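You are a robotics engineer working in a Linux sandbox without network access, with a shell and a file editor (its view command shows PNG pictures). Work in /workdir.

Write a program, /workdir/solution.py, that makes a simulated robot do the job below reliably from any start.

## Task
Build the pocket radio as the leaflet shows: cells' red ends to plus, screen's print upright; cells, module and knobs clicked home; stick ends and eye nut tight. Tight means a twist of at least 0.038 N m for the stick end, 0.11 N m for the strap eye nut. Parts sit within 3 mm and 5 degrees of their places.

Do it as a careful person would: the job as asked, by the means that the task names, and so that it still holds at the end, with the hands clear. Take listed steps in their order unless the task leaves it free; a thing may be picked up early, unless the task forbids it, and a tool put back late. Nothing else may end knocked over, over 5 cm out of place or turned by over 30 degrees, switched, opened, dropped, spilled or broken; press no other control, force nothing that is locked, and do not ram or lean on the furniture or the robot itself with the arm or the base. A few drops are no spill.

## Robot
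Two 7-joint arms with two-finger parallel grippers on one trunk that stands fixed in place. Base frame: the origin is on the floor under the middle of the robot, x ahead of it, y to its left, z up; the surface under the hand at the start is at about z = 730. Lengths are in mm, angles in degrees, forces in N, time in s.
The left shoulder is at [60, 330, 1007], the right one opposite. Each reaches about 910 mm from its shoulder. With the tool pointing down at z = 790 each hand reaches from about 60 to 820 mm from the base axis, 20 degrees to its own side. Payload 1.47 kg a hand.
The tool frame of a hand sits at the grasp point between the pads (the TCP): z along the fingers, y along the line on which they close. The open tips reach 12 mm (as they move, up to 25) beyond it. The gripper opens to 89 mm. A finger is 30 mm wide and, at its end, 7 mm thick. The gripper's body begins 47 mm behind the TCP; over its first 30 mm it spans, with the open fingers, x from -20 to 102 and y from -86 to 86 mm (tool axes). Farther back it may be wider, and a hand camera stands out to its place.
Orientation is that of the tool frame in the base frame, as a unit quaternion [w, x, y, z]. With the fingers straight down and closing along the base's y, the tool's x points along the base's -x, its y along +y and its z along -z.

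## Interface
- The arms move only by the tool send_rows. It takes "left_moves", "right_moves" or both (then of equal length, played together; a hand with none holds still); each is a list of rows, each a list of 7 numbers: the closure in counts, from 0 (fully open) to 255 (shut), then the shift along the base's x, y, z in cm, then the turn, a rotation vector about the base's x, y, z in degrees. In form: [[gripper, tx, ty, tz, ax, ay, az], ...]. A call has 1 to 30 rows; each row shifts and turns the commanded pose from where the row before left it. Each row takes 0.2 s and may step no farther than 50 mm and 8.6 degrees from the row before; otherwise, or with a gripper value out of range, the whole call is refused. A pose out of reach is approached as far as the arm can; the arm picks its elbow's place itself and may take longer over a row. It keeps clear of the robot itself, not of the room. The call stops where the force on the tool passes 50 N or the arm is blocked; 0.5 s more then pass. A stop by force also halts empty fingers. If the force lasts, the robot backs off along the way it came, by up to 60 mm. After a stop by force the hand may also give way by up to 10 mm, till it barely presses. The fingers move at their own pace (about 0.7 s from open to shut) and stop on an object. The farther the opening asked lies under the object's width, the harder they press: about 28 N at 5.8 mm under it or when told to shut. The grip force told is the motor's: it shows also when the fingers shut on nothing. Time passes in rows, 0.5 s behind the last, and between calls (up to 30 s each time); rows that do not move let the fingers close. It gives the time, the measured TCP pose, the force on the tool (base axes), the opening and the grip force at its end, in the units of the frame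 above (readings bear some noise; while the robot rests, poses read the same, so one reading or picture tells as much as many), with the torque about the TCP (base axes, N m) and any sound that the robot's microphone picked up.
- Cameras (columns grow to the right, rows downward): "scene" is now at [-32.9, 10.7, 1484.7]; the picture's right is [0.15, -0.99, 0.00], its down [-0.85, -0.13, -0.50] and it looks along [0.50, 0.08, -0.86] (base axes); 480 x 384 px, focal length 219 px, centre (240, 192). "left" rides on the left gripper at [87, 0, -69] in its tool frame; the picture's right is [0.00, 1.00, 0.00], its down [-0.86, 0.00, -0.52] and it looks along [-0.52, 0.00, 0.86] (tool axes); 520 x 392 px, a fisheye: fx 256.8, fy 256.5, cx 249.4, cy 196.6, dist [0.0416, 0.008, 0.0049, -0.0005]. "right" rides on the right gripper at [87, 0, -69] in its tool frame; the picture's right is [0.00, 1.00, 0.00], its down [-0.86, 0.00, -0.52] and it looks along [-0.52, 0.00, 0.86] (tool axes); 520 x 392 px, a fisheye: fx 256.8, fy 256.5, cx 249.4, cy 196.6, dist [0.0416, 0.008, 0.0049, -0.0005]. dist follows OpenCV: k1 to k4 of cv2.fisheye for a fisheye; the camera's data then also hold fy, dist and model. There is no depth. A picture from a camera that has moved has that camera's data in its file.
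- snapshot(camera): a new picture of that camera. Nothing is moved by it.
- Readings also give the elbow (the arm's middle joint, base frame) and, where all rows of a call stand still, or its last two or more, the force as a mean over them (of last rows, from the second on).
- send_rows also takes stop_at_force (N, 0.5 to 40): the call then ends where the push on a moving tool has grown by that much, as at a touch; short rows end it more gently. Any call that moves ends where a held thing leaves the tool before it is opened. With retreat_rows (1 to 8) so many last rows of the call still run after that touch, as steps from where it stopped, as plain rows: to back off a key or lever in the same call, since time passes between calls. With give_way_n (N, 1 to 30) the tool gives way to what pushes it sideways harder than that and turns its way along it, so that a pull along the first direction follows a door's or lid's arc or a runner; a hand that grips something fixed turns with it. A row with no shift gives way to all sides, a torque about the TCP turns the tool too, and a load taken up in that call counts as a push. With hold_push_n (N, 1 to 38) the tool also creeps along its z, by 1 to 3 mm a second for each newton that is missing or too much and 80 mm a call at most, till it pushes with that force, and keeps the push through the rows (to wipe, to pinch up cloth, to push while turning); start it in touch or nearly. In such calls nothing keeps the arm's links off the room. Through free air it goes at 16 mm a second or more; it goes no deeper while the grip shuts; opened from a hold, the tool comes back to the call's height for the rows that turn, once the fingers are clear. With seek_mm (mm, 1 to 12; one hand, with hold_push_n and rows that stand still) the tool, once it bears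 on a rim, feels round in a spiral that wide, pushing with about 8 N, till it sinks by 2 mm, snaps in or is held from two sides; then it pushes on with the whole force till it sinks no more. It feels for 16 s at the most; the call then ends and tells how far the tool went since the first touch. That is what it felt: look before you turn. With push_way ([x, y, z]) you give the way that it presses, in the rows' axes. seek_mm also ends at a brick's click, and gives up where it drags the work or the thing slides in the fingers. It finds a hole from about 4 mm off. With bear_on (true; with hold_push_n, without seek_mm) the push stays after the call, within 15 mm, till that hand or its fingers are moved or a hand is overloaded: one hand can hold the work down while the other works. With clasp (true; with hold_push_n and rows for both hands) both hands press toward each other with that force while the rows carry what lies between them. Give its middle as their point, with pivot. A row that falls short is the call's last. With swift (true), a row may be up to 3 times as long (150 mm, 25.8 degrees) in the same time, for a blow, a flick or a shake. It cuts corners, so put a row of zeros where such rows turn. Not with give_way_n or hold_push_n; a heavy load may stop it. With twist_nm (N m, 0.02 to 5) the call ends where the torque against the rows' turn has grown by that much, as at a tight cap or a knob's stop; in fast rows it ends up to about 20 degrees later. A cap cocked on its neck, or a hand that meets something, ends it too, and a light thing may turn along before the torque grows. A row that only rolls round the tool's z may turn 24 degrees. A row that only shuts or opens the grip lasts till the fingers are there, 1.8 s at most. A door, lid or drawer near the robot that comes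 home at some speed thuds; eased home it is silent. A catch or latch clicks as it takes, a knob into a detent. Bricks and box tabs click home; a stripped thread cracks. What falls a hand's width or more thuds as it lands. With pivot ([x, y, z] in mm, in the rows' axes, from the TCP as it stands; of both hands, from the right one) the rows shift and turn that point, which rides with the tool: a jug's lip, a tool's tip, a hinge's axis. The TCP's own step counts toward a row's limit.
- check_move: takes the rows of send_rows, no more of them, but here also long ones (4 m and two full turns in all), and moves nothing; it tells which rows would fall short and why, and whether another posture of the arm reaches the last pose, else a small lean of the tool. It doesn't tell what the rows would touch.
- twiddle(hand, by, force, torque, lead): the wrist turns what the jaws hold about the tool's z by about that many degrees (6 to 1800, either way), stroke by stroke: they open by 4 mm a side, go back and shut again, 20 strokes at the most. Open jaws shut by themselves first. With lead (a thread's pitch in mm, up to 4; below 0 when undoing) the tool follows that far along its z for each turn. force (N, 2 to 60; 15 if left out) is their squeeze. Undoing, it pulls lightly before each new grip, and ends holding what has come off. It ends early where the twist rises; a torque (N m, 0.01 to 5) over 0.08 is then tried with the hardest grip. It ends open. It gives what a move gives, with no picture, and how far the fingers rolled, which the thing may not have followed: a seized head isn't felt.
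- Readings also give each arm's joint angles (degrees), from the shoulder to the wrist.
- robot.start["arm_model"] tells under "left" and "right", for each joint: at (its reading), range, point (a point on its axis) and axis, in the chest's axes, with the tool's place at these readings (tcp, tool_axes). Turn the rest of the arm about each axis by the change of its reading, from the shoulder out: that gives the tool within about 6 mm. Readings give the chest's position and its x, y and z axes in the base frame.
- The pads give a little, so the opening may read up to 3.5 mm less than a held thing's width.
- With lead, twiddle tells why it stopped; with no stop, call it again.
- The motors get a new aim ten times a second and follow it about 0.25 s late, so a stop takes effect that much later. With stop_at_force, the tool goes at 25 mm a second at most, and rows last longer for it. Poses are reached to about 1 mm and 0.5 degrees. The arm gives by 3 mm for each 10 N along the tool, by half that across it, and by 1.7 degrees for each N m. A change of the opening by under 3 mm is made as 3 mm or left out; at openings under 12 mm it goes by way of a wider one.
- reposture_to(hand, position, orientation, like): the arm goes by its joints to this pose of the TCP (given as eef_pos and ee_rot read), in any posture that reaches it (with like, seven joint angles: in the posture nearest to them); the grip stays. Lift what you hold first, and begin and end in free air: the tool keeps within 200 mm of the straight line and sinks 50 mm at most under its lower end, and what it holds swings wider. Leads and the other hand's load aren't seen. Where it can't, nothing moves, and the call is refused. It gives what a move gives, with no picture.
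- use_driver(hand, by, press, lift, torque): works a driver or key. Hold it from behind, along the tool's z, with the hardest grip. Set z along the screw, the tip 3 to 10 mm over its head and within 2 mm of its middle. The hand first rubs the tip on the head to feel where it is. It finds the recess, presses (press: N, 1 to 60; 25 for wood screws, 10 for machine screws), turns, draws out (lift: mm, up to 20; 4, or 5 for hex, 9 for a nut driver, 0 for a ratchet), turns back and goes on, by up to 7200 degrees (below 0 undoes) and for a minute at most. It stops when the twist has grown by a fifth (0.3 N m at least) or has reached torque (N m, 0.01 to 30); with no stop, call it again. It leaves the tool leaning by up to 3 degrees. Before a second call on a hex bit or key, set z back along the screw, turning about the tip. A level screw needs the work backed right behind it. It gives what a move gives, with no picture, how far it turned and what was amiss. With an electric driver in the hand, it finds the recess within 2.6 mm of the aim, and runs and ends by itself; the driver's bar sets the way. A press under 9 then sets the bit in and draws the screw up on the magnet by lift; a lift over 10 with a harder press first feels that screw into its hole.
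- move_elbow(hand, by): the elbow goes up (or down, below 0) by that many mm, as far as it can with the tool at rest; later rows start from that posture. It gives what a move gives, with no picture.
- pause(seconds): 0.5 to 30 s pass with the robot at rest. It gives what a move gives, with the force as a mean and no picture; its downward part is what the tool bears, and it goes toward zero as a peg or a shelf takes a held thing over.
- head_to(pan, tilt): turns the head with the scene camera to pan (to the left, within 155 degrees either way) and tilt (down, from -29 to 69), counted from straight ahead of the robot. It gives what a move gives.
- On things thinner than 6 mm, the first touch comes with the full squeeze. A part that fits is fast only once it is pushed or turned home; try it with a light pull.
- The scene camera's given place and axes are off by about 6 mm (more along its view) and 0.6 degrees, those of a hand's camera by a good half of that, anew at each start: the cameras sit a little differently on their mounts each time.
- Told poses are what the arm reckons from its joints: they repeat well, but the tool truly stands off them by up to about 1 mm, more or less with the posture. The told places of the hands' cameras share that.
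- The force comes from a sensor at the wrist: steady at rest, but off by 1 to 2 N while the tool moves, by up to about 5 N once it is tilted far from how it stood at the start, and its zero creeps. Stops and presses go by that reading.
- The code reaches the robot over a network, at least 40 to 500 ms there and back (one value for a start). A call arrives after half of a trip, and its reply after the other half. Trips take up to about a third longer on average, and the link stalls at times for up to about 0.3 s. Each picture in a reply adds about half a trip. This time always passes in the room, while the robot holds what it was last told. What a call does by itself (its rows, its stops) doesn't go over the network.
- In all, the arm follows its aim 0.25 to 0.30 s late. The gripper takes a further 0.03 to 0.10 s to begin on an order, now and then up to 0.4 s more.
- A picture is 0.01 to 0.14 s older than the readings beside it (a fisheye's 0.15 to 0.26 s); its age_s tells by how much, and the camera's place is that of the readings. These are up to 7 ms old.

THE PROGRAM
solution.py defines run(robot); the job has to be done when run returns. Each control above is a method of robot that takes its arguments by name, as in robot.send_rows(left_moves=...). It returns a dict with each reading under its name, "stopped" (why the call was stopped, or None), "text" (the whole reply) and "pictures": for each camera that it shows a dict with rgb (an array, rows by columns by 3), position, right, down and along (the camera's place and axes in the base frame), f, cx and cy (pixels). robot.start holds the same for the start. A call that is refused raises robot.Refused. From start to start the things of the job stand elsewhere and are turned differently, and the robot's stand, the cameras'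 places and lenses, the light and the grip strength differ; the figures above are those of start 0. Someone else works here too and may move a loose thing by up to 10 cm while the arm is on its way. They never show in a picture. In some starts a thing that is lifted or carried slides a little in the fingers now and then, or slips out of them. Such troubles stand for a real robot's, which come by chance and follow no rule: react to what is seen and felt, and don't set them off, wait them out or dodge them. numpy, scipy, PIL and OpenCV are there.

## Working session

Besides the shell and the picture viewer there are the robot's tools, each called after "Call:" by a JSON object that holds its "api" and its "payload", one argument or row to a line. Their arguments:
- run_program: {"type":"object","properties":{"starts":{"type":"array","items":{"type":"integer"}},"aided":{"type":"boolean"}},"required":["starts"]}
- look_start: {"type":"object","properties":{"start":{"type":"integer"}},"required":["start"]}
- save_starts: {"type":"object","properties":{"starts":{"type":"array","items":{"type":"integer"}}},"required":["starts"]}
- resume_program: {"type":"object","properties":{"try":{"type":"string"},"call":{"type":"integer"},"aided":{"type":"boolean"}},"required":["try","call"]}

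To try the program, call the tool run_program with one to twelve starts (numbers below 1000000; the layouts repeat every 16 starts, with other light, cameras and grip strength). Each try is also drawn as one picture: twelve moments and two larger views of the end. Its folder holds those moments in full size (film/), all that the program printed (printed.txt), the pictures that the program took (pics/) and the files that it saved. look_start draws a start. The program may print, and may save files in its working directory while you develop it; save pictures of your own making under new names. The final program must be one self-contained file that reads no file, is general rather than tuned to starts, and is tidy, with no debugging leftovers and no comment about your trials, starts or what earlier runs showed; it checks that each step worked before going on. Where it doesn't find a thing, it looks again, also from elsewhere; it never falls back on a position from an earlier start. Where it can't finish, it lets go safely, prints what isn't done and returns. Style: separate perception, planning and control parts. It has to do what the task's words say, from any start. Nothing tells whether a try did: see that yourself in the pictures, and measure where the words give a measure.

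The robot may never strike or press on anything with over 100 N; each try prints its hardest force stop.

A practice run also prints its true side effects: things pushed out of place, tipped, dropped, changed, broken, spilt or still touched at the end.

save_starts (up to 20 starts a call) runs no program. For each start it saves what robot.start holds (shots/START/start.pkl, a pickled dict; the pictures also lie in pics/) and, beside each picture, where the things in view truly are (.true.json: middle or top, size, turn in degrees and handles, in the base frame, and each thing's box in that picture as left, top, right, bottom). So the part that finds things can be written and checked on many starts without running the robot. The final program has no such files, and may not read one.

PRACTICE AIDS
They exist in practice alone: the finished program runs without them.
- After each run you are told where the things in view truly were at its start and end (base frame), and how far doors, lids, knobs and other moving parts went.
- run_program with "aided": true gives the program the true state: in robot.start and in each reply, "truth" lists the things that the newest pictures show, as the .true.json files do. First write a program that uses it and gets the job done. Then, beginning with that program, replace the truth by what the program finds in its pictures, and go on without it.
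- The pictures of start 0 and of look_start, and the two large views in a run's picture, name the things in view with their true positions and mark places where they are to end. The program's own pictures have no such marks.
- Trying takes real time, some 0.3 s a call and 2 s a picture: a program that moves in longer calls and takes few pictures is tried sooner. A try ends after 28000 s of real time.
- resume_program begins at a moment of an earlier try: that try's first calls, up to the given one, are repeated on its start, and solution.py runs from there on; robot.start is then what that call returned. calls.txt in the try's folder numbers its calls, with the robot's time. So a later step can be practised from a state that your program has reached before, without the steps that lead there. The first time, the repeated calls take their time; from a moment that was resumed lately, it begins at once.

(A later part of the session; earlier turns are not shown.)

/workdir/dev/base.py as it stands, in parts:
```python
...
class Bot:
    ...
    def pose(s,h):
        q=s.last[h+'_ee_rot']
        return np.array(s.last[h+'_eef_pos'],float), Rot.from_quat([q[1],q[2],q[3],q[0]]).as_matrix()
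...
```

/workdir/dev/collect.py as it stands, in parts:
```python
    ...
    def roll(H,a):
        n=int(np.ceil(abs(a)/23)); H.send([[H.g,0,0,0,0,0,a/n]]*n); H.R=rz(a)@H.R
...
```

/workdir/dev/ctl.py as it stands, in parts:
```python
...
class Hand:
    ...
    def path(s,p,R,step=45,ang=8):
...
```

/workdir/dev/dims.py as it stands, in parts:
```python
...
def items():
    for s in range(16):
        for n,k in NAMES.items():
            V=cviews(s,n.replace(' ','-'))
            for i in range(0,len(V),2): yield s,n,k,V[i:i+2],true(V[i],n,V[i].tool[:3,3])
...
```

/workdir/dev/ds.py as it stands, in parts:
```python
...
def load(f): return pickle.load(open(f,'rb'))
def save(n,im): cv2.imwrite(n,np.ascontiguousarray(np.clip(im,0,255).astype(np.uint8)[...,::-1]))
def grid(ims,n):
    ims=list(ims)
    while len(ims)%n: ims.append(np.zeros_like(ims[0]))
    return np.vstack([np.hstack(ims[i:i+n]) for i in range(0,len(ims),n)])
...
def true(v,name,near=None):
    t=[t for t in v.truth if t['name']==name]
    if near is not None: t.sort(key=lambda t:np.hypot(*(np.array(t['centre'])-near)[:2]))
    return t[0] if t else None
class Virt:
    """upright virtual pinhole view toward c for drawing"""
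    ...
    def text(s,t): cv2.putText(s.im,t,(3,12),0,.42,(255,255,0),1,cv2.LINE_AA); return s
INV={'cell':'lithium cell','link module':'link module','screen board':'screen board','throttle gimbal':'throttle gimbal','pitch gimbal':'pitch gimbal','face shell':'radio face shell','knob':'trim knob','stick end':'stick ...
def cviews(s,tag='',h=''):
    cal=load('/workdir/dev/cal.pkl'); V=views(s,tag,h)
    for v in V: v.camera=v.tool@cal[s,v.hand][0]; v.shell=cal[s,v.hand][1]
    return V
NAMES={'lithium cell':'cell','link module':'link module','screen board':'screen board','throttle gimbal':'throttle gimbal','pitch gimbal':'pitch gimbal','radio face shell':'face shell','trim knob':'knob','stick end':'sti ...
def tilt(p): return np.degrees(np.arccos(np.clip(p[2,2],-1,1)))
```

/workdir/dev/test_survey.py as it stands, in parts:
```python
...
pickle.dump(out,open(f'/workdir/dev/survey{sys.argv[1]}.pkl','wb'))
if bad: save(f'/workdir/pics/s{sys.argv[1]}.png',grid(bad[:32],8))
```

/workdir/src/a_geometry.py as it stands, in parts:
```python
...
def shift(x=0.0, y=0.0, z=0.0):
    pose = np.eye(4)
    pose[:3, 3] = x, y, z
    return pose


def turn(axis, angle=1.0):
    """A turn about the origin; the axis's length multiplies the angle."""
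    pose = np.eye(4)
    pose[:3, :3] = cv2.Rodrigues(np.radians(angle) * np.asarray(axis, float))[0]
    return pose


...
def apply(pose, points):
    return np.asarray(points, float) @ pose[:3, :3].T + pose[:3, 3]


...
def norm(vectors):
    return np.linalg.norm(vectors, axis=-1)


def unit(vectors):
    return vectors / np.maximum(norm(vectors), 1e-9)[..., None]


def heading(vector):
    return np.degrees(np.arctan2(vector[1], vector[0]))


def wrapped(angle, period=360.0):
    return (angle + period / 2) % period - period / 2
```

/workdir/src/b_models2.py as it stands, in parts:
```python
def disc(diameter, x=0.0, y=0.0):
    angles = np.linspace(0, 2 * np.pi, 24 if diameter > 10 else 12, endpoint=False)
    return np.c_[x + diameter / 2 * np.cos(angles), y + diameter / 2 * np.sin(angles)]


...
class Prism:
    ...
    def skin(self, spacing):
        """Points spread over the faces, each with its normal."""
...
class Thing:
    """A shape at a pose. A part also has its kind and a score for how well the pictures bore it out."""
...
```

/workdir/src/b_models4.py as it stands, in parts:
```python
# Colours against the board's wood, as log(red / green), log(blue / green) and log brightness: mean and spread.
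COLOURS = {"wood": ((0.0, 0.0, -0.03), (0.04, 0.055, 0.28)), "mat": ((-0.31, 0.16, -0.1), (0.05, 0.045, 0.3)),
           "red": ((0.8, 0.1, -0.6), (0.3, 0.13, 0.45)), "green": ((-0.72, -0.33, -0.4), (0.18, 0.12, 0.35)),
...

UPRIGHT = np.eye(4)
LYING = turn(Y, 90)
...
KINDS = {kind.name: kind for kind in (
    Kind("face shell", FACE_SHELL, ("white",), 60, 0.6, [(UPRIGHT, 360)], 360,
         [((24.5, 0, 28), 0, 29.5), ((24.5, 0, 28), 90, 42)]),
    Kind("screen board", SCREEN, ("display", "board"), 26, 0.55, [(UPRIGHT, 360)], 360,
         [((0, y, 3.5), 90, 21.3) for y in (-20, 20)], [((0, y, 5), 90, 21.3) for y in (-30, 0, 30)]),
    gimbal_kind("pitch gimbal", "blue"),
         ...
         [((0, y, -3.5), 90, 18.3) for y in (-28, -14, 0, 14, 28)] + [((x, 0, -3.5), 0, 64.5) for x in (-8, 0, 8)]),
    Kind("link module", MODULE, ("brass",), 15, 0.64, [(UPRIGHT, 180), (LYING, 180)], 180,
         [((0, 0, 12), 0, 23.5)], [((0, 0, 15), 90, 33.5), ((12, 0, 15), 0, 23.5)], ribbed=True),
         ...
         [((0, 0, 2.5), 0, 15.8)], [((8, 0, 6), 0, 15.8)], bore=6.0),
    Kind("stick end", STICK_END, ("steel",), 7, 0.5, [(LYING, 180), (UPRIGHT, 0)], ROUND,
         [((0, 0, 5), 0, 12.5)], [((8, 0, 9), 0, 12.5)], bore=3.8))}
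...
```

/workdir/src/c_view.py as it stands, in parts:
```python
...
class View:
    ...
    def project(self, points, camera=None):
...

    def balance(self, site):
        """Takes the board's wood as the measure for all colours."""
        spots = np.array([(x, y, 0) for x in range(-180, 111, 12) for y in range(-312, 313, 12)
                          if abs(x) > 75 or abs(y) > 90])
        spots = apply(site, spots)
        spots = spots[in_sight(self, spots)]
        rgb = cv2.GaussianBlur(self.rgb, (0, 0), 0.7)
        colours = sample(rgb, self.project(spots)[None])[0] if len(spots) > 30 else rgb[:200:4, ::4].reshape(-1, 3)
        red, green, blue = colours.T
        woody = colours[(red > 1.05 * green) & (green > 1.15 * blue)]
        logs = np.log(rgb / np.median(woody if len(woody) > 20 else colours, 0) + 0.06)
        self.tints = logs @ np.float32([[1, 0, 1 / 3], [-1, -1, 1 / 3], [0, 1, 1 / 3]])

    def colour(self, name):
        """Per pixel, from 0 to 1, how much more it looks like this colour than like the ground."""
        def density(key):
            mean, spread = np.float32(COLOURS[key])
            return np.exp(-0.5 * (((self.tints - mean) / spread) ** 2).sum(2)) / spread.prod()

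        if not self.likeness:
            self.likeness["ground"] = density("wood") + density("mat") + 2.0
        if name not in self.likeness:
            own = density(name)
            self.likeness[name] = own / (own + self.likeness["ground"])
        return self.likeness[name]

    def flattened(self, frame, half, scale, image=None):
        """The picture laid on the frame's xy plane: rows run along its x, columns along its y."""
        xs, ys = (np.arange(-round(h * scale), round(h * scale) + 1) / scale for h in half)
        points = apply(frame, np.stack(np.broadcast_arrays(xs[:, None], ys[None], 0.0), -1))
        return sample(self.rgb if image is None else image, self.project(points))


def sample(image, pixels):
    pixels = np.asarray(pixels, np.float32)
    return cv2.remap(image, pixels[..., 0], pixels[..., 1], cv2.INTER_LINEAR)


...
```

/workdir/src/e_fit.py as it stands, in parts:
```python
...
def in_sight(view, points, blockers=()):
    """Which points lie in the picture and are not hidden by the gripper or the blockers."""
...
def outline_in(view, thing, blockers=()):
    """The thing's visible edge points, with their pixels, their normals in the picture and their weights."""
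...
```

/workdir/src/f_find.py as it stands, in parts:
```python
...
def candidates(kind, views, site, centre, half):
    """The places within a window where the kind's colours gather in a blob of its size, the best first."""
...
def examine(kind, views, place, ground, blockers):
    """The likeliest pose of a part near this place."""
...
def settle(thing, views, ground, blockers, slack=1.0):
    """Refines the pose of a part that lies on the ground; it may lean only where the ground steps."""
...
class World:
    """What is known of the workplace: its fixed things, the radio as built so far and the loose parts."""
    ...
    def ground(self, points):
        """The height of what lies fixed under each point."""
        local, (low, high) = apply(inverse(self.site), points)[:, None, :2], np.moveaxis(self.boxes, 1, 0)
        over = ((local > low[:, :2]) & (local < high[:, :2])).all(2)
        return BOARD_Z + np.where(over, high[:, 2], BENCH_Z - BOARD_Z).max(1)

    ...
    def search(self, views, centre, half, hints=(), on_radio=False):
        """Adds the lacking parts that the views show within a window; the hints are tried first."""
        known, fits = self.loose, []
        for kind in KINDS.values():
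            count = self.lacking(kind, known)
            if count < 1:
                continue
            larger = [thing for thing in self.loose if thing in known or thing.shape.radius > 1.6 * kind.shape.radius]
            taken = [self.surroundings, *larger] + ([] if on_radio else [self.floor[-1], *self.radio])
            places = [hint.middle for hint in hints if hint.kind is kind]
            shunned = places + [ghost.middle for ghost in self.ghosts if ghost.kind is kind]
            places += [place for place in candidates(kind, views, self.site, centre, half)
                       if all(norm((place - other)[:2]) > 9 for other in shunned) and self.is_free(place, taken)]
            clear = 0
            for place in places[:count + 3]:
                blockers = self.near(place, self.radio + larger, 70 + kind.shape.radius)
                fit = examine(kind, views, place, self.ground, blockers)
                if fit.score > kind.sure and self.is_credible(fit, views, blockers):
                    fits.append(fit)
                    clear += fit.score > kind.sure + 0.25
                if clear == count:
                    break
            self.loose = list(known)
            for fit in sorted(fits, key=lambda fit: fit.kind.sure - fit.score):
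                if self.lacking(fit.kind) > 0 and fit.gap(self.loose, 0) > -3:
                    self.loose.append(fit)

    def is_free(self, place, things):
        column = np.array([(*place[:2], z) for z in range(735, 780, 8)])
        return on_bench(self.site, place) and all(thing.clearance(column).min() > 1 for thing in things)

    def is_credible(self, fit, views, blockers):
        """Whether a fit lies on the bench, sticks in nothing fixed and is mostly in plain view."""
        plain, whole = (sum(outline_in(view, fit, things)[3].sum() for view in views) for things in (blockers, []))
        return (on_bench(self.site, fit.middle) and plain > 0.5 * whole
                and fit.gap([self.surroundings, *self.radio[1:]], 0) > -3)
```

```bash
cd /workdir && python3 - <<'E'
p='src/f_find.py'; s=open(p).read()
s=s.replace("self.is_credible(fit, views, blockers):","self.is_credible(fit, views, blockers, taken):")
i=s.index("    def is_credible")
s=s[:i]+'''    def is_credible(self, fit, views, blockers, taken):
        """Whether a fit lies on a free place, sticks in nothing fixed and is mostly in plain view."""
        plain, whole = (sum(outline_in(view, fit, things)[3].sum() for view in views) for things in (blockers, []))
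        return (self.is_free(fit.middle, taken) and plain > 0.5 * whole
                and fit.gap([self.surroundings, *self.radio[1:]], 0) > -3)
'''
open(p,'w').write(s)
E
cat > /tmp/t.py <<'E'
import sys; sys.path.insert(0,'/workdir/dev')
from ds import *
V=cviews(14,'survey'); site=V[0].shell
for v in V: v.balance(site)
c=np.array([t['centre'] for v in V for t in v.truth if t['name']=='screen board'][0]); print(c-site[:3,3])
K=KINDS['screen board']; cs=candidates(K,V,site,apply(site,WORK_AREA[0]),WORK_AREA[1]); print([(p-site[:3,3]).round() for p in cs])
W=World(site); t=examine(K,V,c,W.ground,[]); print(t.score,t.middle-c)
ims=[]
for v in V[2:]:
    ims.append(Virt(v,c,200,250).im)
    for n in('board','display'):
        r=v.rgb; v.rgb=np.dstack([v.colour(n)*255]*3); ims.append(Virt(v,c,200,250).im); v.rgb=r
save('pics/a.png',grid(ims,6))
E
python3 /tmp/t.py
```

```text
[ -16.02 -299.47   13.  ]
[array([ -6., 339.,  13.]), array([ 91., 318.,  13.]), array([142., 182.,  13.]), array([146., 108.,  13.]), array([ 124., -402.,   13.]), array([109., 260.,  13.]), array([  35., -273.,   13.]), array([-165.,  -24.,   13.]), array([-151., -272.,   13.]), array([ -76., -120.,   13.]), array([-160.,   70.,   13.]), array([-136., -142.,   13.]), array([ -93., -268.,   13.]), array([37., 57., 13.]), array([-130., -426.,   13.]), array([-234., -417.,   13.]), array([-221.,  231.,   13.]), array([-244., -339.,   13.]), array([-27., -19.,  13.]), array([-33.,  53.,  13.]), array([-243., -221.,   13.])]
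0.6983299485204092 [ 0.73  0.67 -2.54]
```

View /workdir/pics/a.png

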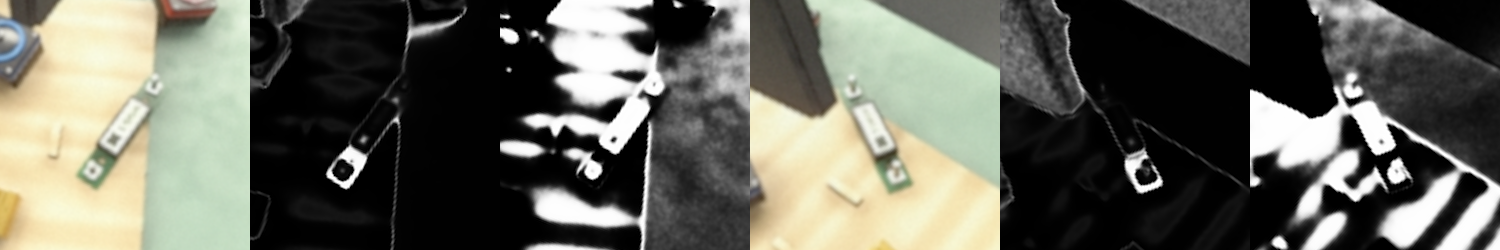

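```bash
cd /workdir && python3 - <<'E'
p='src/c_view.py'; s=open(p).read()
i=s.index("    def balance"); j=s.index("    def colour")
s=s[:i]+'''    def balance(self, site):
        """Takes the board's wood nearby as the measure for all colours, since glare and shade vary."""
        spots = apply(site, [(x, y, 0) for x in range(-180, 111, 8) for y in range(-312, 313, 8)
                             if abs(x) > 75 or abs(y) > 90])
        pixels = self.project(spots[in_sight(self, spots)])
        if len(pixels) < 60:
            pixels = np.mgrid[60:460:8, 20:200:8].reshape(2, -1).T
        logs = np.log(cv2.GaussianBlur(self.rgb, (0, 0), 0.7) + 10)
        colours = sample(logs, pixels[None])[0]
        woody = (colours[:, 0] > colours[:, 1]) & (colours[:, 1] > colours[:, 2] + 0.09)
        woody |= woody.sum() < 40
        usual = np.median(colours[woody], 0)
        sums = np.zeros((len(logs) // 8 + 1, logs.shape[1] // 8 + 1, 4), np.float32)
        np.add.at(sums, tuple(pixels[woody, ::-1].astype(int).T // 8), np.c_[colours - usual, woody][woody])
        sums = cv2.resize(cv2.GaussianBlur(sums, (0, 0), 4), logs.shape[1::-1])
        logs -= usual + sums[..., :3] / (sums[..., 3:] + 0.01)
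        self.tints = logs @ np.float32([[1, 0, 1 / 3], [-1, -1, 1 / 3], [0, 1, 1 / 3]])

'''+s[j:]
open(p,'w').write(s)
E
cat > dev/colours.py <<'E'
import sys; sys.path.insert(0,'/workdir/dev')
from ds import *
S={**load('/workdir/dev/survey0.pkl'),**load('/workdir/dev/survey1.pkl')}
C={}
for s in range(16):
    V=cviews(s,'survey'); site=V[0].shell; W=World(site); T={(t['name'],tuple(t['centre'])):t for v in V for t in v.truth}
    th=[Thing(KINDS[k].shape,p,KINDS[k]) for k,p in S[s]]; allc=np.array([c for (n,c) in T])
    for v in V+[v for n in NAMES for v in cviews(s,n.replace(' ','-'))]:
        v.balance(site)
        g=apply(site,[(x,y,0) for x in range(-235,130,15) for y in range(-420,450,15) if abs(x)>95 or abs(y)>110]); g[:,2]=W.ground(g)
        g=g[in_sight(v,g,th+[W.surroundings])]; g=g[norm(g-v.camera[:3,3])<420]
        if len(g):
            t=sample(v.tints,v.project(g)[None])[0]; C.setdefault('wood',[]).append(t[g[:,2]>735]); C.setdefault('mat',[]).append(t[g[:,2]<735])
        if 'survey' in v.file: continue
        for t in th:
            if norm((t.middle-v.tool[:3,3])[:2])>40 or min([norm(t.middle-np.array(c)) for (n,c) in T if n==INV[t.kind.name]])>5: continue
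            t=settle(t,[v],W.ground,[],2); P=apply(t.pose,t.shape.skin[:,0]); ok=((unit(v.camera[:3,3]-P)*(t.shape.skin[:,1]@t.pose[:3,:3].T)).sum(1)>.25)&in_sight(v,P,[t])
            for n in set(t.shape.colours[ok]): C.setdefault(n,[]).append(sample(v.tints,v.project(P[ok&(t.shape.colours==n)])[None])[0])
for n,c in C.items():
    c=np.vstack(c); q=np.percentile(c,[5,16,50,84,95],0); print(n,len(c),'med',q[2],'sd',(q[3]-q[1])/2,(q[4]-q[0])/3.3,'now',COLOURS[n])
E
python3 dev/colours.py
```

```text
wood 99486 med [-0.    0.    0.05] sd [0.02 0.03 0.09] [0.02 0.03 0.12] now ((0.0, 0.0, -0.03), (0.04, 0.055, 0.28))
mat 68074 med [-0.32  0.16 -0.08] sd [0.05 0.04 0.16] [0.11 0.06 0.25] now ((-0.31, 0.16, -0.1), (0.05, 0.045, 0.3))
red 1378 med [ 0.8   0.12 -0.53] sd [0.33 0.08 0.42] [0.31 0.09 0.43] now ((0.8, 0.1, -0.6), (0.3, 0.13, 0.45))
green 4665 med [-0.82 -0.36 -0.36] sd [0.2  0.13 0.29] [0.18 0.12 0.3 ] now ((-0.72, -0.33, -0.4), (0.18, 0.12, 0.35))
brass 4021 med [ 0.05 -0.3  -0.3 ] sd [0.1  0.22 0.38] [0.09 0.21 0.36] now ((0.06, -0.42, -0.25), (0.09, 0.22, 0.45))
board 1128 med [-0.53 -0.03 -0.72] sd [0.23 0.11 0.36] [0.19 0.09 0.33] now ((-0.45, -0.08, -0.67), (0.17, 0.12, 0.33))
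steel 3976 med [-0.13  0.19 -0.03] sd [0.08 0.11 0.38] [0.1  0.09 0.37] now ((-0.11, 0.2, 0.05), (0.06, 0.08, 0.35))
dark 6011 med [-0.1   0.2  -0.74] sd [0.14 0.16 0.38] [0.27 0.17 0.39] now ((-0.1, 0.17, -1.0), (0.13, 0.16, 0.4))
display 1200 med [-0.2   0.14  0.31] sd [0.05 0.05 0.12] [0.03 0.05 0.13] now ((-0.19, 0.18, 0.28), (0.05, 0.07, 0.2))
blue 560 med [-0.58  0.76 -0.55] sd [0.15 0.18 0.62] [0.13 0.17 0.51] now ((-0.48, 0.72, -0.6), (0.15, 0.16, 0.5))
grey 736 med [-0.14  0.25  0.18] sd [0.04 0.06 0.32] [0.03 0.05 0.31] now ((-0.14, 0.28, -0.38), (0.04, 0.05, 0.25))
white 7128 med [-0.13  0.22  0.66] sd [0.02 0.05 0.31] [0.03 0.05 0.29] now ((-0.13, 0.25, 0.3), (0.05, 0.06, 0.28))
orange 3445 med [ 0.36 -0.33 -0.3 ] sd [0.12 0.2  0.43] [0.12 0.16 0.34] now ((0.36, -0.37, -0.25), (0.12, 0.2, 0.35))
```

```bash
cd /workdir && python3 - <<'E'
p='src/c_view.py'; s=open(p).read()
s=s.replace('''        usual = np.median(colours[woody], 0)
''','''        usual = np.median(colours[woody], 0)
        woody &= np.abs(colours - usual).max(1) < 0.45
''')
open(p,'w').write(s)
E
python3 dev/colours.py | cut -c1-75
```

```text
wood 99486 med [-0.   -0.    0.01] sd [0.02 0.02 0.08] [0.02 0.02 0.12] now
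mat 68074 med [-0.32  0.16 -0.11] sd [0.05 0.04 0.14] [0.11 0.06 0.23] now 
red 1378 med [ 0.87  0.12 -0.62] sd [0.33 0.08 0.43] [0.3  0.09 0.45] now (
green 4665 med [-0.8  -0.36 -0.4 ] sd [0.2  0.13 0.29] [0.18 0.12 0.31] now
brass 4021 med [ 0.06 -0.37 -0.4 ] sd [0.1  0.23 0.4 ] [0.1  0.22 0.37] now
display 1200 med [-0.2   0.14  0.2 ] sd [0.04 0.05 0.1 ] [0.04 0.04 0.11] n
board 1128 med [-0.54 -0.03 -0.79] sd [0.23 0.11 0.34] [0.19 0.09 0.33] now
dark 6011 med [-0.09  0.2  -0.91] sd [0.13 0.17 0.37] [0.28 0.17 0.36] now 
steel 3976 med [-0.12  0.19 -0.06] sd [0.08 0.11 0.38] [0.1  0.09 0.38] now
blue 560 med [-0.58  0.77 -0.67] sd [0.15 0.18 0.66] [0.13 0.17 0.53] now (
grey 736 med [-0.13  0.24 -0.3 ] sd [0.03 0.05 0.19] [0.03 0.06 0.2 ] now (
white 7128 med [-0.14  0.23  0.44] sd [0.02 0.04 0.11] [0.02 0.04 0.13] now
orange 3445 med [ 0.39 -0.36 -0.36] sd [0.12 0.2  0.43] [0.12 0.17 0.34] no
```

```bash
cd /workdir && python3 - <<'E'
p='src/b_models4.py'; s=open(p).read()
i=s.index("COLOURS = "); j=s.index("UPRIGHT =")
s=s[:i]+'''COLOURS = {"wood": ((0.0, 0.0, -0.03), (0.03, 0.04, 0.2)), "mat": ((-0.32, 0.16, -0.12), (0.055, 0.045, 0.25)),
           "red": ((0.85, 0.12, -0.6), (0.3, 0.12, 0.45)), "green": ((-0.78, -0.35, -0.4), (0.2, 0.13, 0.33)),
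           "blue": ((-0.55, 0.75, -0.65), (0.15, 0.18, 0.55)), "orange": ((0.38, -0.36, -0.33), (0.12, 0.19, 0.37)),
           "brass": ((0.06, -0.4, -0.35), (0.1, 0.22, 0.4)), "white": ((-0.14, 0.24, 0.4), (0.04, 0.055, 0.2)),
           "grey": ((-0.13, 0.25, -0.32), (0.04, 0.06, 0.25)), "steel": ((-0.11, 0.2, 0.0), (0.06, 0.08, 0.35)),
           "display": ((-0.2, 0.15, 0.22), (0.045, 0.06, 0.16)), "board": ((-0.52, -0.04, -0.75), (0.19, 0.11, 0.33)),
           "dark": ((-0.1, 0.19, -0.95), (0.13, 0.16, 0.4))}

'''+s[j:]
open(p,'w').write(s)
E
cat > src/f_marks.py <<'E'


def telling_face(thing):
    """The frame of the face that tells which way up a part is, with z pointing out of it."""
    return thing.pose @ (shift(z=thing.shape.corners[:, 2].max()) if thing.kind.ribbed else turn(X, 180))


def marking(thing, view):
    """How clearly the telling face shows its ribs or its bore, 1 being borderline; None if it isn't in view."""
    face, size = telling_face(thing), thing.shape.corners.max(0)[:2]
    if unit(view.camera[:3, 3] - face[:3, 3]) @ face[:3, 2] < 0.4 or not in_sight(view, face[None, :3, 3])[0]:
        return None
    if thing.kind.ribbed:
        profile = np.log(view.flattened(face, size - 2.5, 3).mean(2) + 10).mean(0, keepdims=True)
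        return (profile - cv2.GaussianBlur(profile, (0, 0), 5))[:, 3:-3].std() / 0.02
    patch = cv2.GaussianBlur(np.log(view.flattened(face, size + 2, 3).mean(2) + 10), (0, 0), 1.5)
    ring = np.round(3 * disc(thing.kind.bore / 2 + size[0])).astype(int)
    dip = np.min([np.roll(patch, step, (0, 1)) for step in ring], 0) - patch
    middle = len(patch) // 2
    return dip[middle - 5:middle + 6, middle - 5:middle + 6].max() / 0.1


def lookalikes(thing):
    """The poses of a part that have the same outline as this one."""
    middle = thing.shape.middle
    angles = (0, 90, 180, 270) if thing.kind.ribbed else (0, 180)
    return [thing.at(thing.pose @ shift(*middle) @ turn(X, angle) @ shift(*-middle)) for angle in angles]
E
cat > dev/test_close.py <<'E'
import sys; sys.path.insert(0,'/workdir/dev')
from ds import *
import time
S={**load('/workdir/dev/survey0.pkl'),**load('/workdir/dev/survey1.pkl')}
res={}; bad=[]; marks={}
for s in range(int(sys.argv[1]),16,2):
    for n,k in NAMES.items():
        if sys.argv[2:] and not any(a in k for a in sys.argv[2:]): continue
        VV=cviews(s,n.replace(' ','-')); K=KINDS[k]
        for i in range(0,len(VV),2):
            V=VV[i:i+2]; t=true(V[0],n,V[0].tool[:3,3]); c=np.array(t['centre']); site=V[0].shell; t0=time.time()
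            for v in V: v.balance(site)
            W=World(site); TT={(u['name'],tuple(u['centre'])) for v in V for u in v.truth}
            W.search(V,c+[2,-3,0],(110,110))
            for u in W.loose:
                e=min([norm(u.middle-np.array(cc)) for nn,cc in TT if nn==INV[u.kind.name]],default=999)
                if e>8: print(s,'looking at',k,'FALSE',u.kind.name,'%.2f'%u.score,'e %.0f'%e,(u.middle-c).round()); bad+=[Virt(V[0],u.middle,60,160).text(f'{s} F {u.kind.name}').im]
            got=[u for u in W.loose if u.kind is K and norm(u.middle-c)<10]
            if not got: print('MISSED',s,k); bad+=[Virt(V[0],c,60,160).text(f'{s} M {k}').im]; continue
            u=got[0]; p=u.pose; e=u.middle-c
            ey=wrapped(heading(p[:3,2] if t['tilt']>60 and k not in('cell','link module') else p[:3,1] if k=='cell' else p[:3,0])-t['yaw'],90) if k!='knob' else 0
            if k in('cell','screen board','face shell'): ey=wrapped(heading(-p[:3,1])-t['yaw'])
            et=0 if k=='cell' else min(abs(tilt(p)-t['tilt']),abs(180-tilt(p)-t['tilt']) if k in('stick end','link module','knob') else 99)
            res.setdefault(k,[]).append([u.score,*e,ey,et,time.time()-t0])
            if norm(e)>2.2 or abs(ey)>6 or et>2.5: print(s,k,'sc %.2f'%u.score,'e',e,'yaw %.1f tilt %.1f true %d'%(ey,tilt(p),t['tilt']))
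            if K.bore or K.ribbed:
                for a in lookalikes(u):
                    m=[x for x in (marking(a,v) for v in V) if x is not None]
                    right=a.pose[2,2]>.9 if t['tilt']<30 else (abs(wrapped(heading(a.pose[:3,2])-t['yaw']))<90)
                    if m: marks.setdefault((k,right),[]).append(max(m))
for k,r in res.items():
    r=np.array(r); print(k,len(r),'score',np.percentile(r[:,0],[0,50]),'mean',r[:,1:].mean(0),'sd',r[:,1:-1].std(0))
for k,m in marks.items(): print(k,np.sort(m))
if bad: save(f'/workdir/pics/s{sys.argv[1]}.png',grid(bad[:32],8))
E
rm -f pics/s0.png pics/s1.png
export OMP_NUM_THREADS=1 OPENBLAS_NUM_THREADS=1; (python3 dev/test_survey.py 0 | grep -v "\[\]$"; python3 dev/test_close.py 0) > /tmp/a.txt 2>&1 & (python3 dev/test_survey.py 1| grep -v "\[\]$"; python3 dev/test_close.py 1) > /tmp/b.txt 2>&1; wait; cat /tmp/a.txt /tmp/b.txt
```

```text
Still running in the background as job /tmp/bash_jobs.1000/a38816800356 (pid 3115).
```

```bash
sleep 200; cat /tmp/a.txt /tmp/b.txt
```

```text
0 t 17 scene [ -4.98 -10.42] 0 0.69 | [-4.02 -3.49] 0 0.80 | [-1.81  3.03] 0 0.78 ['stick end']
2 eye nut sc 0.58 e 383 [-76. 136.  12.]
8 eye nut sc 0.57 e 8 [ -44. -203.   12.]
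10 eye nut sc 0.64 e 109 [ -66. -238.   12.]
14 stick end sc 0.70 e 435 [ -30. -292.    6.]
14 knob sc 0.61 e 186 [ 22. 130.   8.]
14 t 18 scene [-5.81 18.32] 0 0.57 | [-4.4   0.02] 0 0.80 | [0.78 1.78] 0 0.79 ['screen board']
0 looking at cell FALSE eye nut 0.62 e 15 [ 27. -72.  -1.]
0 looking at cell FALSE stick end 0.55 e 125 [95. 87. -3.]
0 looking at cell FALSE screen board 0.56 e 593 [ 94. 118.   1.]
0 looking at cell FALSE stick end 0.64 e 85 [119.  75.  -2.]
0 looking at cell FALSE stick end 0.54 e 104 [101.  32.  -3.]
0 looking at cell FALSE eye nut 0.52 e 168 [66. 18.  0.]
0 looking at link module FALSE stick end 0.53 e 314 [  17. -103.   -7.]
0 looking at throttle gimbal FALSE stick end 0.60 e 305 [105. -61. -18.]
0 looking at throttle gimbal FALSE eye nut 0.55 e 261 [ 82.  47. -17.]
0 looking at pitch gimbal FALSE stick end 0.56 e 315 [ -61. -123.  -18.]
0 looking at knob FALSE eye nut 0.62 e 14 [42. -0.  2.]
0 looking at knob FALSE knob 0.58 e 50 [49. -2.  2.]
0 looking at stick end FALSE stick end 0.65 e 79 [ 65. -43.  13.]
0 looking at stick end FALSE stick end 0.62 e 103 [ 53. -88.  11.]
MISSED 0 stick end
0 looking at eye nut FALSE knob 0.56 e 50 [-6.  2. -0.]
2 looking at cell FALSE stick end 0.66 e 224 [112.  93. -14.]
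2 looking at cell FALSE stick end 0.66 e 188 [99. 57. -3.]
2 looking at link module FALSE stick end 0.72 e 160 [  85. -108.   -7.]
2 looking at link module FALSE stick end 0.51 e 129 [ 89. -77.  -7.]
2 looking at screen board FALSE eye nut 0.68 e 171 [-70. 115.  -1.]
2 looking at screen board FALSE knob 0.56 e 346 [84. 29. -5.]
2 looking at pitch gimbal FALSE knob 0.52 e 346 [-83. -78. -16.]
2 looking at knob FALSE stick end 0.61 e 139 [ 93. 100.   0.]
2 looking at knob FALSE stick end 0.60 e 143 [119.  88.   0.]
2 looking at stick end FALSE stick end 0.56 e 148 [ 88. 119.   0.]
2 stick end sc 0.54 e [0.12 0.8  0.25] yaw 9.9 tilt 90.0 true 90
2 looking at eye nut FALSE stick end 0.61 e 271 [ 101. -105.   -7.]
2 looking at eye nut FALSE knob 0.56 e 347 [ 3. -6. -0.]
4 looking at cell FALSE stick end 0.59 e 132 [70. 52. -3.]
4 looking at cell FALSE knob 0.62 e 264 [-20.  94.  -1.]
4 looking at pitch gimbal FALSE stick end 0.53 e 414 [  32. -111.  -18.]
4 looking at knob FALSE eye nut 0.52 e 321 [100.  59.   2.]
4 looking at stick end FALSE stick end 0.61 e 160 [ 112. -114.   11.]
4 looking at stick end FALSE eye nut 0.58 e 165 [ 86. -54.  15.]
4 stick end sc 0.68 e [-0.16 -1.08  0.97] yaw -0.3 tilt 95.0 true 90
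4 looking at stick end FALSE knob 0.55 e 265 [ 5. 46.  2.]
4 looking at eye nut FALSE stick end 0.64 e 130 [ 68. 114.  -2.]
4 looking at eye nut FALSE knob 0.55 e 265 [-1. -6. -0.]
6 looking at cell FALSE eye nut 0.56 e 168 [118. -44.   9.]
6 looking at cell FALSE knob 0.64 e 111 [92. 61. -1.]
6 looking at link module FALSE eye nut 0.51 e 348 [  75. -102.    6.]
6 link module sc 0.77 e [ 1.12  0.78 -0.35] yaw -29.8 tilt 90.0 true 90
6 looking at knob FALSE knob 0.55 e 110 [110.  -4.   2.]
6 looking at stick end FALSE knob 0.61 e 110 [-21.  37.   2.]
6 looking at stick end FALSE stick end 0.59 e 141 [110.  87.   0.]
6 stick end sc 0.71 e [ 0.6  -0.96  0.28] yaw -6.6 tilt 90.0 true 90
6 stick end sc 0.67 e [0.03 0.04 0.25] yaw -8.7 tilt 90.0 true 90
6 looking at eye nut FALSE knob 0.59 e 110 [ 2.  7. -0.]
6 eye nut sc 0.76 e [-0.27 -0.53  0.27] yaw 11.1 tilt 90.0 true 90
8 looking at cell FALSE stick end 0.61 e 154 [98. 17. -3.]
8 looking at link module FALSE knob 0.61 e 115 [-27.  83.  -5.]
8 looking at screen board FALSE knob 0.58 e 116 [68. 50. -5.]
8 looking at screen board FALSE knob 0.54 e 197 [ 82. -32.  -7.]
8 looking at screen board FALSE stick end 0.52 e 422 [104. -69.  -6.]
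8 looking at knob FALSE knob 0.57 e 117 [  52. -104.    2.]
8 looking at knob FALSE stick end 0.55 e 285 [ -29. -117.    0.]
8 looking at stick end FALSE knob 0.60 e 179 [-29.  91.   2.]
8 looking at eye nut FALSE knob 0.56 e 117 [ 6. -7. -0.]
10 looking at cell FALSE eye nut 0.52 e 291 [112.  56.  -1.]
10 looking at cell FALSE eye nut 0.53 e 294 [ 107. -106.   -2.]
10 looking at link module FALSE eye nut 0.58 e 110 [-26.  68.  -1.]
10 link module sc 0.77 e [-0.56  0.26 -2.97] yaw -2.3 tilt 4.4 true 0
10 looking at throttle gimbal FALSE eye nut 0.52 e 112 [-119.  103.   -8.]
10 looking at knob FALSE stick end 0.73 e 96 [100. 106.   0.]
10 looking at knob FALSE throttle gimbal 0.78 e 144 [109.  41.  18.]
10 looking at knob FALSE knob 0.49 e 105 [-74.  75.   2.]
10 looking at stick end FALSE stick end 0.51 e 96 [ 83. -47.   0.]
10 looking at stick end FALSE eye nut 0.51 e 350 [  66. -106.    2.]
10 looking at stick end FALSE stick end 0.61 e 122 [97. 78.  0.]
10 looking at eye nut FALSE knob 0.50 e 107 [-1. -5. -0.]
12 looking at cell FALSE stick end 0.55 e 391 [108. -32.   8.]
12 looking at link module FALSE knob 0.61 e 259 [ 58. -17.  -5.]
12 looking at screen board FALSE knob 0.65 e 251 [ 96. -62.  -5.]
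12 looking at screen board FALSE knob 0.62 e 252 [ 95. -63.  -5.]
12 looking at throttle gimbal FALSE eye nut 0.61 e 273 [120.  10. -22.]
12 looking at knob FALSE stick end 0.67 e 393 [ 75. 102.   0.]
12 looking at knob FALSE stick end 0.58 e 378 [112.  79.   0.]
12 looking at knob FALSE eye nut 0.58 e 215 [100. -16.   1.]
12 looking at knob FALSE knob 0.49 e 107 [-27. 104.  -7.]
12 looking at stick end FALSE knob 0.63 e 259 [83. 51.  2.]
12 looking at stick end FALSE eye nut 0.51 e 195 [103. -49.   6.]
12 looking at eye nut FALSE knob 0.54 e 259 [ 4. -6. -0.]
14 looking at link module FALSE eye nut 0.59 e 319 [101.  30.  -5.]
14 looking at link module FALSE knob 0.54 e 115 [-8.  8. -5.]
MISSED 14 link module
14 looking at screen board FALSE stick end 0.73 e 439 [-9.  4. -7.]
14 looking at screen board FALSE stick end 0.70 e 436 [-13.   6.  -7.]
MISSED 14 screen board
14 looking at throttle gimbal FALSE stick end 0.65 e 474 [-93.  23. -21.]
14 looking at face shell FALSE stick end 0.67 e 252 [ 110. -101.  -24.]
14 looking at face shell FALSE eye nut 0.58 e 176 [104. -40. -23.]
14 looking at knob FALSE eye nut 0.56 e 228 [  67. -108.    1.]
14 looking at knob FALSE eye nut 0.58 e 367 [ 54. -85.   6.]
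14 looking at stick end FALSE stick end 0.68 e 146 [110.  95.   0.]
14 stick end sc 0.69 e [ 0.71 -0.23  0.2 ] yaw 15.4 tilt 90.0 true 90
14 looking at stick end FALSE knob 0.61 e 262 [105.  68.  13.]
14 looking at stick end FALSE eye nut 0.52 e 137 [111. -85.  12.]
14 stick end sc 0.61 e [0.45 0.41 0.24] yaw 9.5 tilt 90.0 true 90
14 looking at eye nut FALSE stick end 0.64 e 234 [ 84. 117.  -2.]
14 looking at eye nut FALSE knob 0.61 e 186 [-3. -7. -0.]
14 looking at eye nut FALSE stick end 0.60 e 248 [118.  69.  -7.]
14 eye nut sc 0.73 e [ 0.49 -1.05  0.2 ] yaw -14.6 tilt 90.0 true 90
cell 16 score [0.86 0.91] mean [ 0.21 -0.08 -0.01 -0.24  0.    7.68] sd [0.6  0.68 0.23 0.42 0.  ]
link module 7 score [0.72 0.78] mean [ 0.06 -0.07 -1.09 -4.7   0.67  6.93] sd [ 0.58  0.54  0.83 10.27  1.52]
screen board 7 score [0.79 0.83] mean [-0.13 -0.12 -0.22 -0.06  0.42  6.88] sd [0.24 0.59 0.56 0.27 0.47]
throttle gimbal 8 score [0.83 0.85] mean [ 0.29 -0.03 -0.04 -0.18  0.54  5.54] sd [0.41 0.66 0.58 0.51 0.51]
pitch gimbal 8 score [0.87 0.89] mean [ 0.03  0.02 -0.01  0.18  0.11  6.7 ] sd [0.24 0.65 0.26 0.22 0.18]
face shell 8 score [0.91 0.97] mean [ 0.23 -0.12 -0.18  0.01  0.19  4.06] sd [0.44 0.65 0.1  0.4  0.07]
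knob 16 score [0.6  0.88] mean [ 0.13 -0.04  0.2   0.    0.01  6.18] sd [0.33 0.43 0.04 0.   0.  ]
stick end 15 score [0.54 0.68] mean [-0.05 -0.26  0.33  1.41  0.49  6.79] sd [0.54 0.67 0.21 6.16 1.34]
eye nut 8 score [0.63 0.7 ] mean [-0.1  -0.48  0.22 -1.07  0.63  5.73] sd [0.48 0.73 0.03 6.84 0.48]
('link module', np.True_) [2.85 3.76 4.94 5.88 7.   9.11 9.29]
('link module', np.False_) [0.2  0.21 0.24 0.26]
('knob', np.False_) [-0.18 -0.15 -0.14 -0.14 -0.13 -0.12 -0.12 -0.11 -0.1  -0.1  -0.09 -0.09 -0.08 -0.04 -0.02 -0.  ]
('stick end', np.False_) [0.11 0.34 1.18]
('stick end', np.True_) [0.15 0.46]
5 t 16 scene [ -2.8  -10.12] 0 0.60 | [-5.82 -3.28] 0 0.76 | [-5.11 -0.66] 0 0.76 ['eye nut']
13 eye nut sc 0.63 e 153 [ -81. -102.   12.]
1 looking at link module FALSE knob 0.56 e 73 [ -53. -121.   -5.]
1 looking at link module FALSE stick end 0.54 e 229 [41. 94. -7.]
1 looking at knob FALSE knob 0.52 e 41 [ -1. -41.   2.]
1 looking at stick end FALSE knob 0.57 e 41 [108. -88.  13.]
1 looking at stick end FALSE eye nut 0.55 e 180 [-5. 90.  6.]
1 looking at eye nut FALSE knob 0.55 e 41 [-3. -6. -0.]
3 looking at cell FALSE knob 0.51 e 263 [78. -1. -1.]
3 looking at cell FALSE stick end 0.53 e 71 [ 43. -58.   8.]
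3 looking at stick end FALSE eye nut 0.53 e 14 [84. 97. -0.]
3 looking at eye nut FALSE stick end 0.58 e 182 [ 97. -72.   9.]
3 looking at eye nut FALSE knob 0.50 e 264 [ 6. -2. -0.]
5 looking at link module FALSE stick end 0.59 e 95 [49. 97. -7.]
5 looking at link module FALSE eye nut 0.52 e 143 [ -5. 106.  -5.]
5 looking at throttle gimbal FALSE stick end 0.62 e 507 [-115.   21.  -18.]
5 looking at pitch gimbal FALSE stick end 0.57 e 158 [-22.  76. -18.]
5 looking at pitch gimbal FALSE stick end 0.54 e 118 [-61.  93. -18.]
5 looking at stick end FALSE eye nut 0.68 e 9 [-100.   67.   -2.]
5 looking at stick end FALSE stick end 0.61 e 96 [67. 69.  0.]
5 looking at stick end FALSE stick end 0.55 e 84 [81. 24.  0.]
MISSED 5 stick end
7 looking at cell FALSE stick end 0.59 e 205 [108.  52. -14.]
7 looking at cell FALSE stick end 0.58 e 149 [91. -3. -3.]
7 looking at cell FALSE stick end 0.64 e 99 [95. 32. -3.]
7 looking at screen board FALSE knob 0.56 e 66 [-109.   48.  -10.]
7 looking at knob FALSE stick end 0.64 e 377 [ 121. -114.    0.]
7 looking at eye nut FALSE stick end 0.71 e 390 [121. -69.  -2.]
7 looking at eye nut FALSE stick end 0.59 e 423 [ 103. -100.   -2.]
9 looking at cell FALSE stick end 0.61 e 292 [ 91.  58. -14.]
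9 looking at cell FALSE stick end 0.57 e 272 [103.  32. -14.]
9 looking at link module FALSE knob 0.55 e 71 [74. 60. -5.]
9 looking at eye nut FALSE knob 0.59 e 73 [-1.  5. -0.]
11 looking at cell FALSE knob 0.58 e 176 [79. 94.  3.]
11 looking at stick end FALSE knob 0.60 e 177 [-25. 115.   4.]
13 looking at throttle gimbal FALSE eye nut 0.72 e 196 [-55. 107. -16.]
13 looking at throttle gimbal FALSE knob 0.57 e 158 [  3. -86. -16.]
13 looking at throttle gimbal FALSE stick end 0.53 e 393 [-108.   18.  -26.]
13 looking at throttle gimbal FALSE stick end 0.53 e 455 [-105.  -43.  -29.]
13 looking at pitch gimbal FALSE throttle gimbal 0.61 e 149 [-3.  4. -0.]
13 looking at knob FALSE stick end 0.68 e 88 [76. 94.  0.]
13 looking at knob FALSE stick end 0.64 e 117 [110.  96.   0.]
13 looking at knob FALSE knob 0.52 e 100 [-89.  45.   3.]
13 looking at knob FALSE eye nut 0.52 e 137 [ 96. -78.   2.]
13 looking at stick end FALSE stick end 0.62 e 95 [39. 86. -1.]
13 looking at stick end FALSE eye nut 0.51 e 578 [83. 68.  0.]
13 looking at stick end FALSE knob 0.48 e 98 [-89. -97.   5.]
13 stick end sc 0.73 e [ 0.68  0.45 -0.06] yaw -2.3 tilt 85.5 true 90
13 looking at eye nut FALSE stick end 0.57 e 394 [-110.   99.  -10.]
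13 looking at eye nut FALSE knob 0.54 e 158 [ 1. -6. -0.]
13 looking at eye nut FALSE stick end 0.55 e 452 [-103.   40.  -10.]
15 looking at cell FALSE knob 0.55 e 223 [66.  9. -1.]
15 looking at knob FALSE screen board 0.58 e 662 [89. 54.  8.]
15 looking at knob FALSE eye nut 0.52 e 197 [ 75. -41.   2.]
15 looking at stick end FALSE eye nut 0.51 e 249 [29. 50.  2.]
15 looking at stick end FALSE knob 0.59 e 224 [-112. -113.    0.]
15 looking at eye nut FALSE knob 0.55 e 223 [ 2. -7. -0.]
15 eye nut sc 0.61 e [0.99 0.67 0.26] yaw -7.2 tilt 90.0 true 89
cell 16 score [0.84 0.91] mean [-0.05 -0.08  0.09 -0.26  0.    6.99] sd [0.49 0.7  0.5  0.37 0.  ]
link module 8 score [0.7 0.8] mean [ 0.18  0.14 -0.82  0.2   0.41  5.58] sd [0.41 0.71 0.29 0.79 0.7 ]
screen board 8 score [0.78 0.84] mean [-0.12 -0.11 -0.37 -0.17  0.27  5.93] sd [0.27 0.51 0.79 0.32 0.26]
throttle gimbal 8 score [0.85 0.87] mean [ 0.14  0.05 -0.2  -0.14  0.4   6.89] sd [0.36 0.62 0.42 0.35 0.34]
pitch gimbal 8 score [0.87 0.89] mean [ 0.04  0.31  0.02 -0.02  0.19  5.88] sd [0.23 0.59 0.16 0.52 0.27]
face shell 8 score [0.94 0.96] mean [ 0.01  0.2   0.02 -0.04  0.26  3.23] sd [0.27 0.68 0.29 0.42 0.18]
knob 16 score [0.72 0.92] mean [0.08 0.07 0.2  0.   0.36 5.95] sd [0.37 0.52 0.24 0.   0.62]
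stick end 16 score [0.6  0.68] mean [ 0.19 -0.07  0.23 -0.62  0.28  6.26] sd [0.51 0.76 0.08 1.55 1.08]
eye nut 8 score [0.61 0.69] mean [ 0.08 -0.25  0.   -1.22  1.18  5.84] sd [0.4  0.62 0.28 3.3  0.31]
('link module', np.True_) [ 3.43  3.99  4.77  5.94  6.32  7.31  8.98 10.68]
('knob', np.False_) [-0.28 -0.19 -0.18 -0.15 -0.15 -0.13 -0.13 -0.1  -0.09 -0.08 -0.06 -0.01 -0.    0.01  0.02  0.07]
('stick end', np.True_) [-0.    0.64  2.22  4.35  7.29]
('link module', np.False_) [0.16 0.2  0.22 0.26]
('stick end', np.False_) [-0.71 -0.59  4.15  4.85 13.18]
```

```bash
cd /workdir && cat > dev/dump_fits.py <<'E'
import sys; sys.path.insert(0,'/workdir/dev')
import ds
from ds import *
out=[]; ex=ds.examine; cur={}
def rec(kind,views,place,ground,blockers):
    f=ex(kind,views,place,ground,blockers)
    TT={(u['name'],tuple(u['centre'])) for v in views for u in v.truth}
    e=min([norm(f.middle-np.array(cc)) for nn,cc in TT if nn==INV[kind.name]],default=999)
    on=min([(norm(f.middle-np.array(cc)),nn) for nn,cc in TT if nn in NAMES],default=(999,''))
    out.append(dict(s=cur['s'],files=[v.file for v in views],kind=kind.name,pose=f.pose,score=f.score,e=e,on=on,blockers=[(b.kind.name if b.kind else None,b.pose) for b in blockers]))
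    return f
ds.examine=rec
for s in range(int(sys.argv[1]),16,2):
    cur['s']=s
    V=cviews(s,'survey'); site=V[0].shell
    for v in V: v.balance(site)
    World(site).search(V,apply(site,WORK_AREA[0]),WORK_AREA[1])
    for n,k in NAMES.items():
        if k in('face shell','cell','throttle gimbal'): continue
        VV=cviews(s,n.replace(' ','-'))
        for i in range(0,len(VV),2):
            V=VV[i:i+2]; t=true(V[0],n,V[0].tool[:3,3]); c=np.array(t['centre']); site=V[0].shell
            for v in V: v.balance(site)
            World(site).search(V,c+[2,-3,0],(110,110))
pickle.dump(out,open(f'/workdir/dev/fits{sys.argv[1]}.pkl','wb'))
E
export OMP_NUM_THREADS=1 OPENBLAS_NUM_THREADS=1; (python3 dev/dump_fits.py 0 > /tmp/a.txt 2>&1 &  python3 dev/dump_fits.py 1 > /tmp/b.txt 2>&1 &) ; python3 -c "
import cv2,numpy as np
a=cv2.imread('pics/s0.png');b=cv2.imread('pics/s1.png');cv2.imwrite('pics/a.png',np.vstack([a,b]))"
```

```text
(no output)
```

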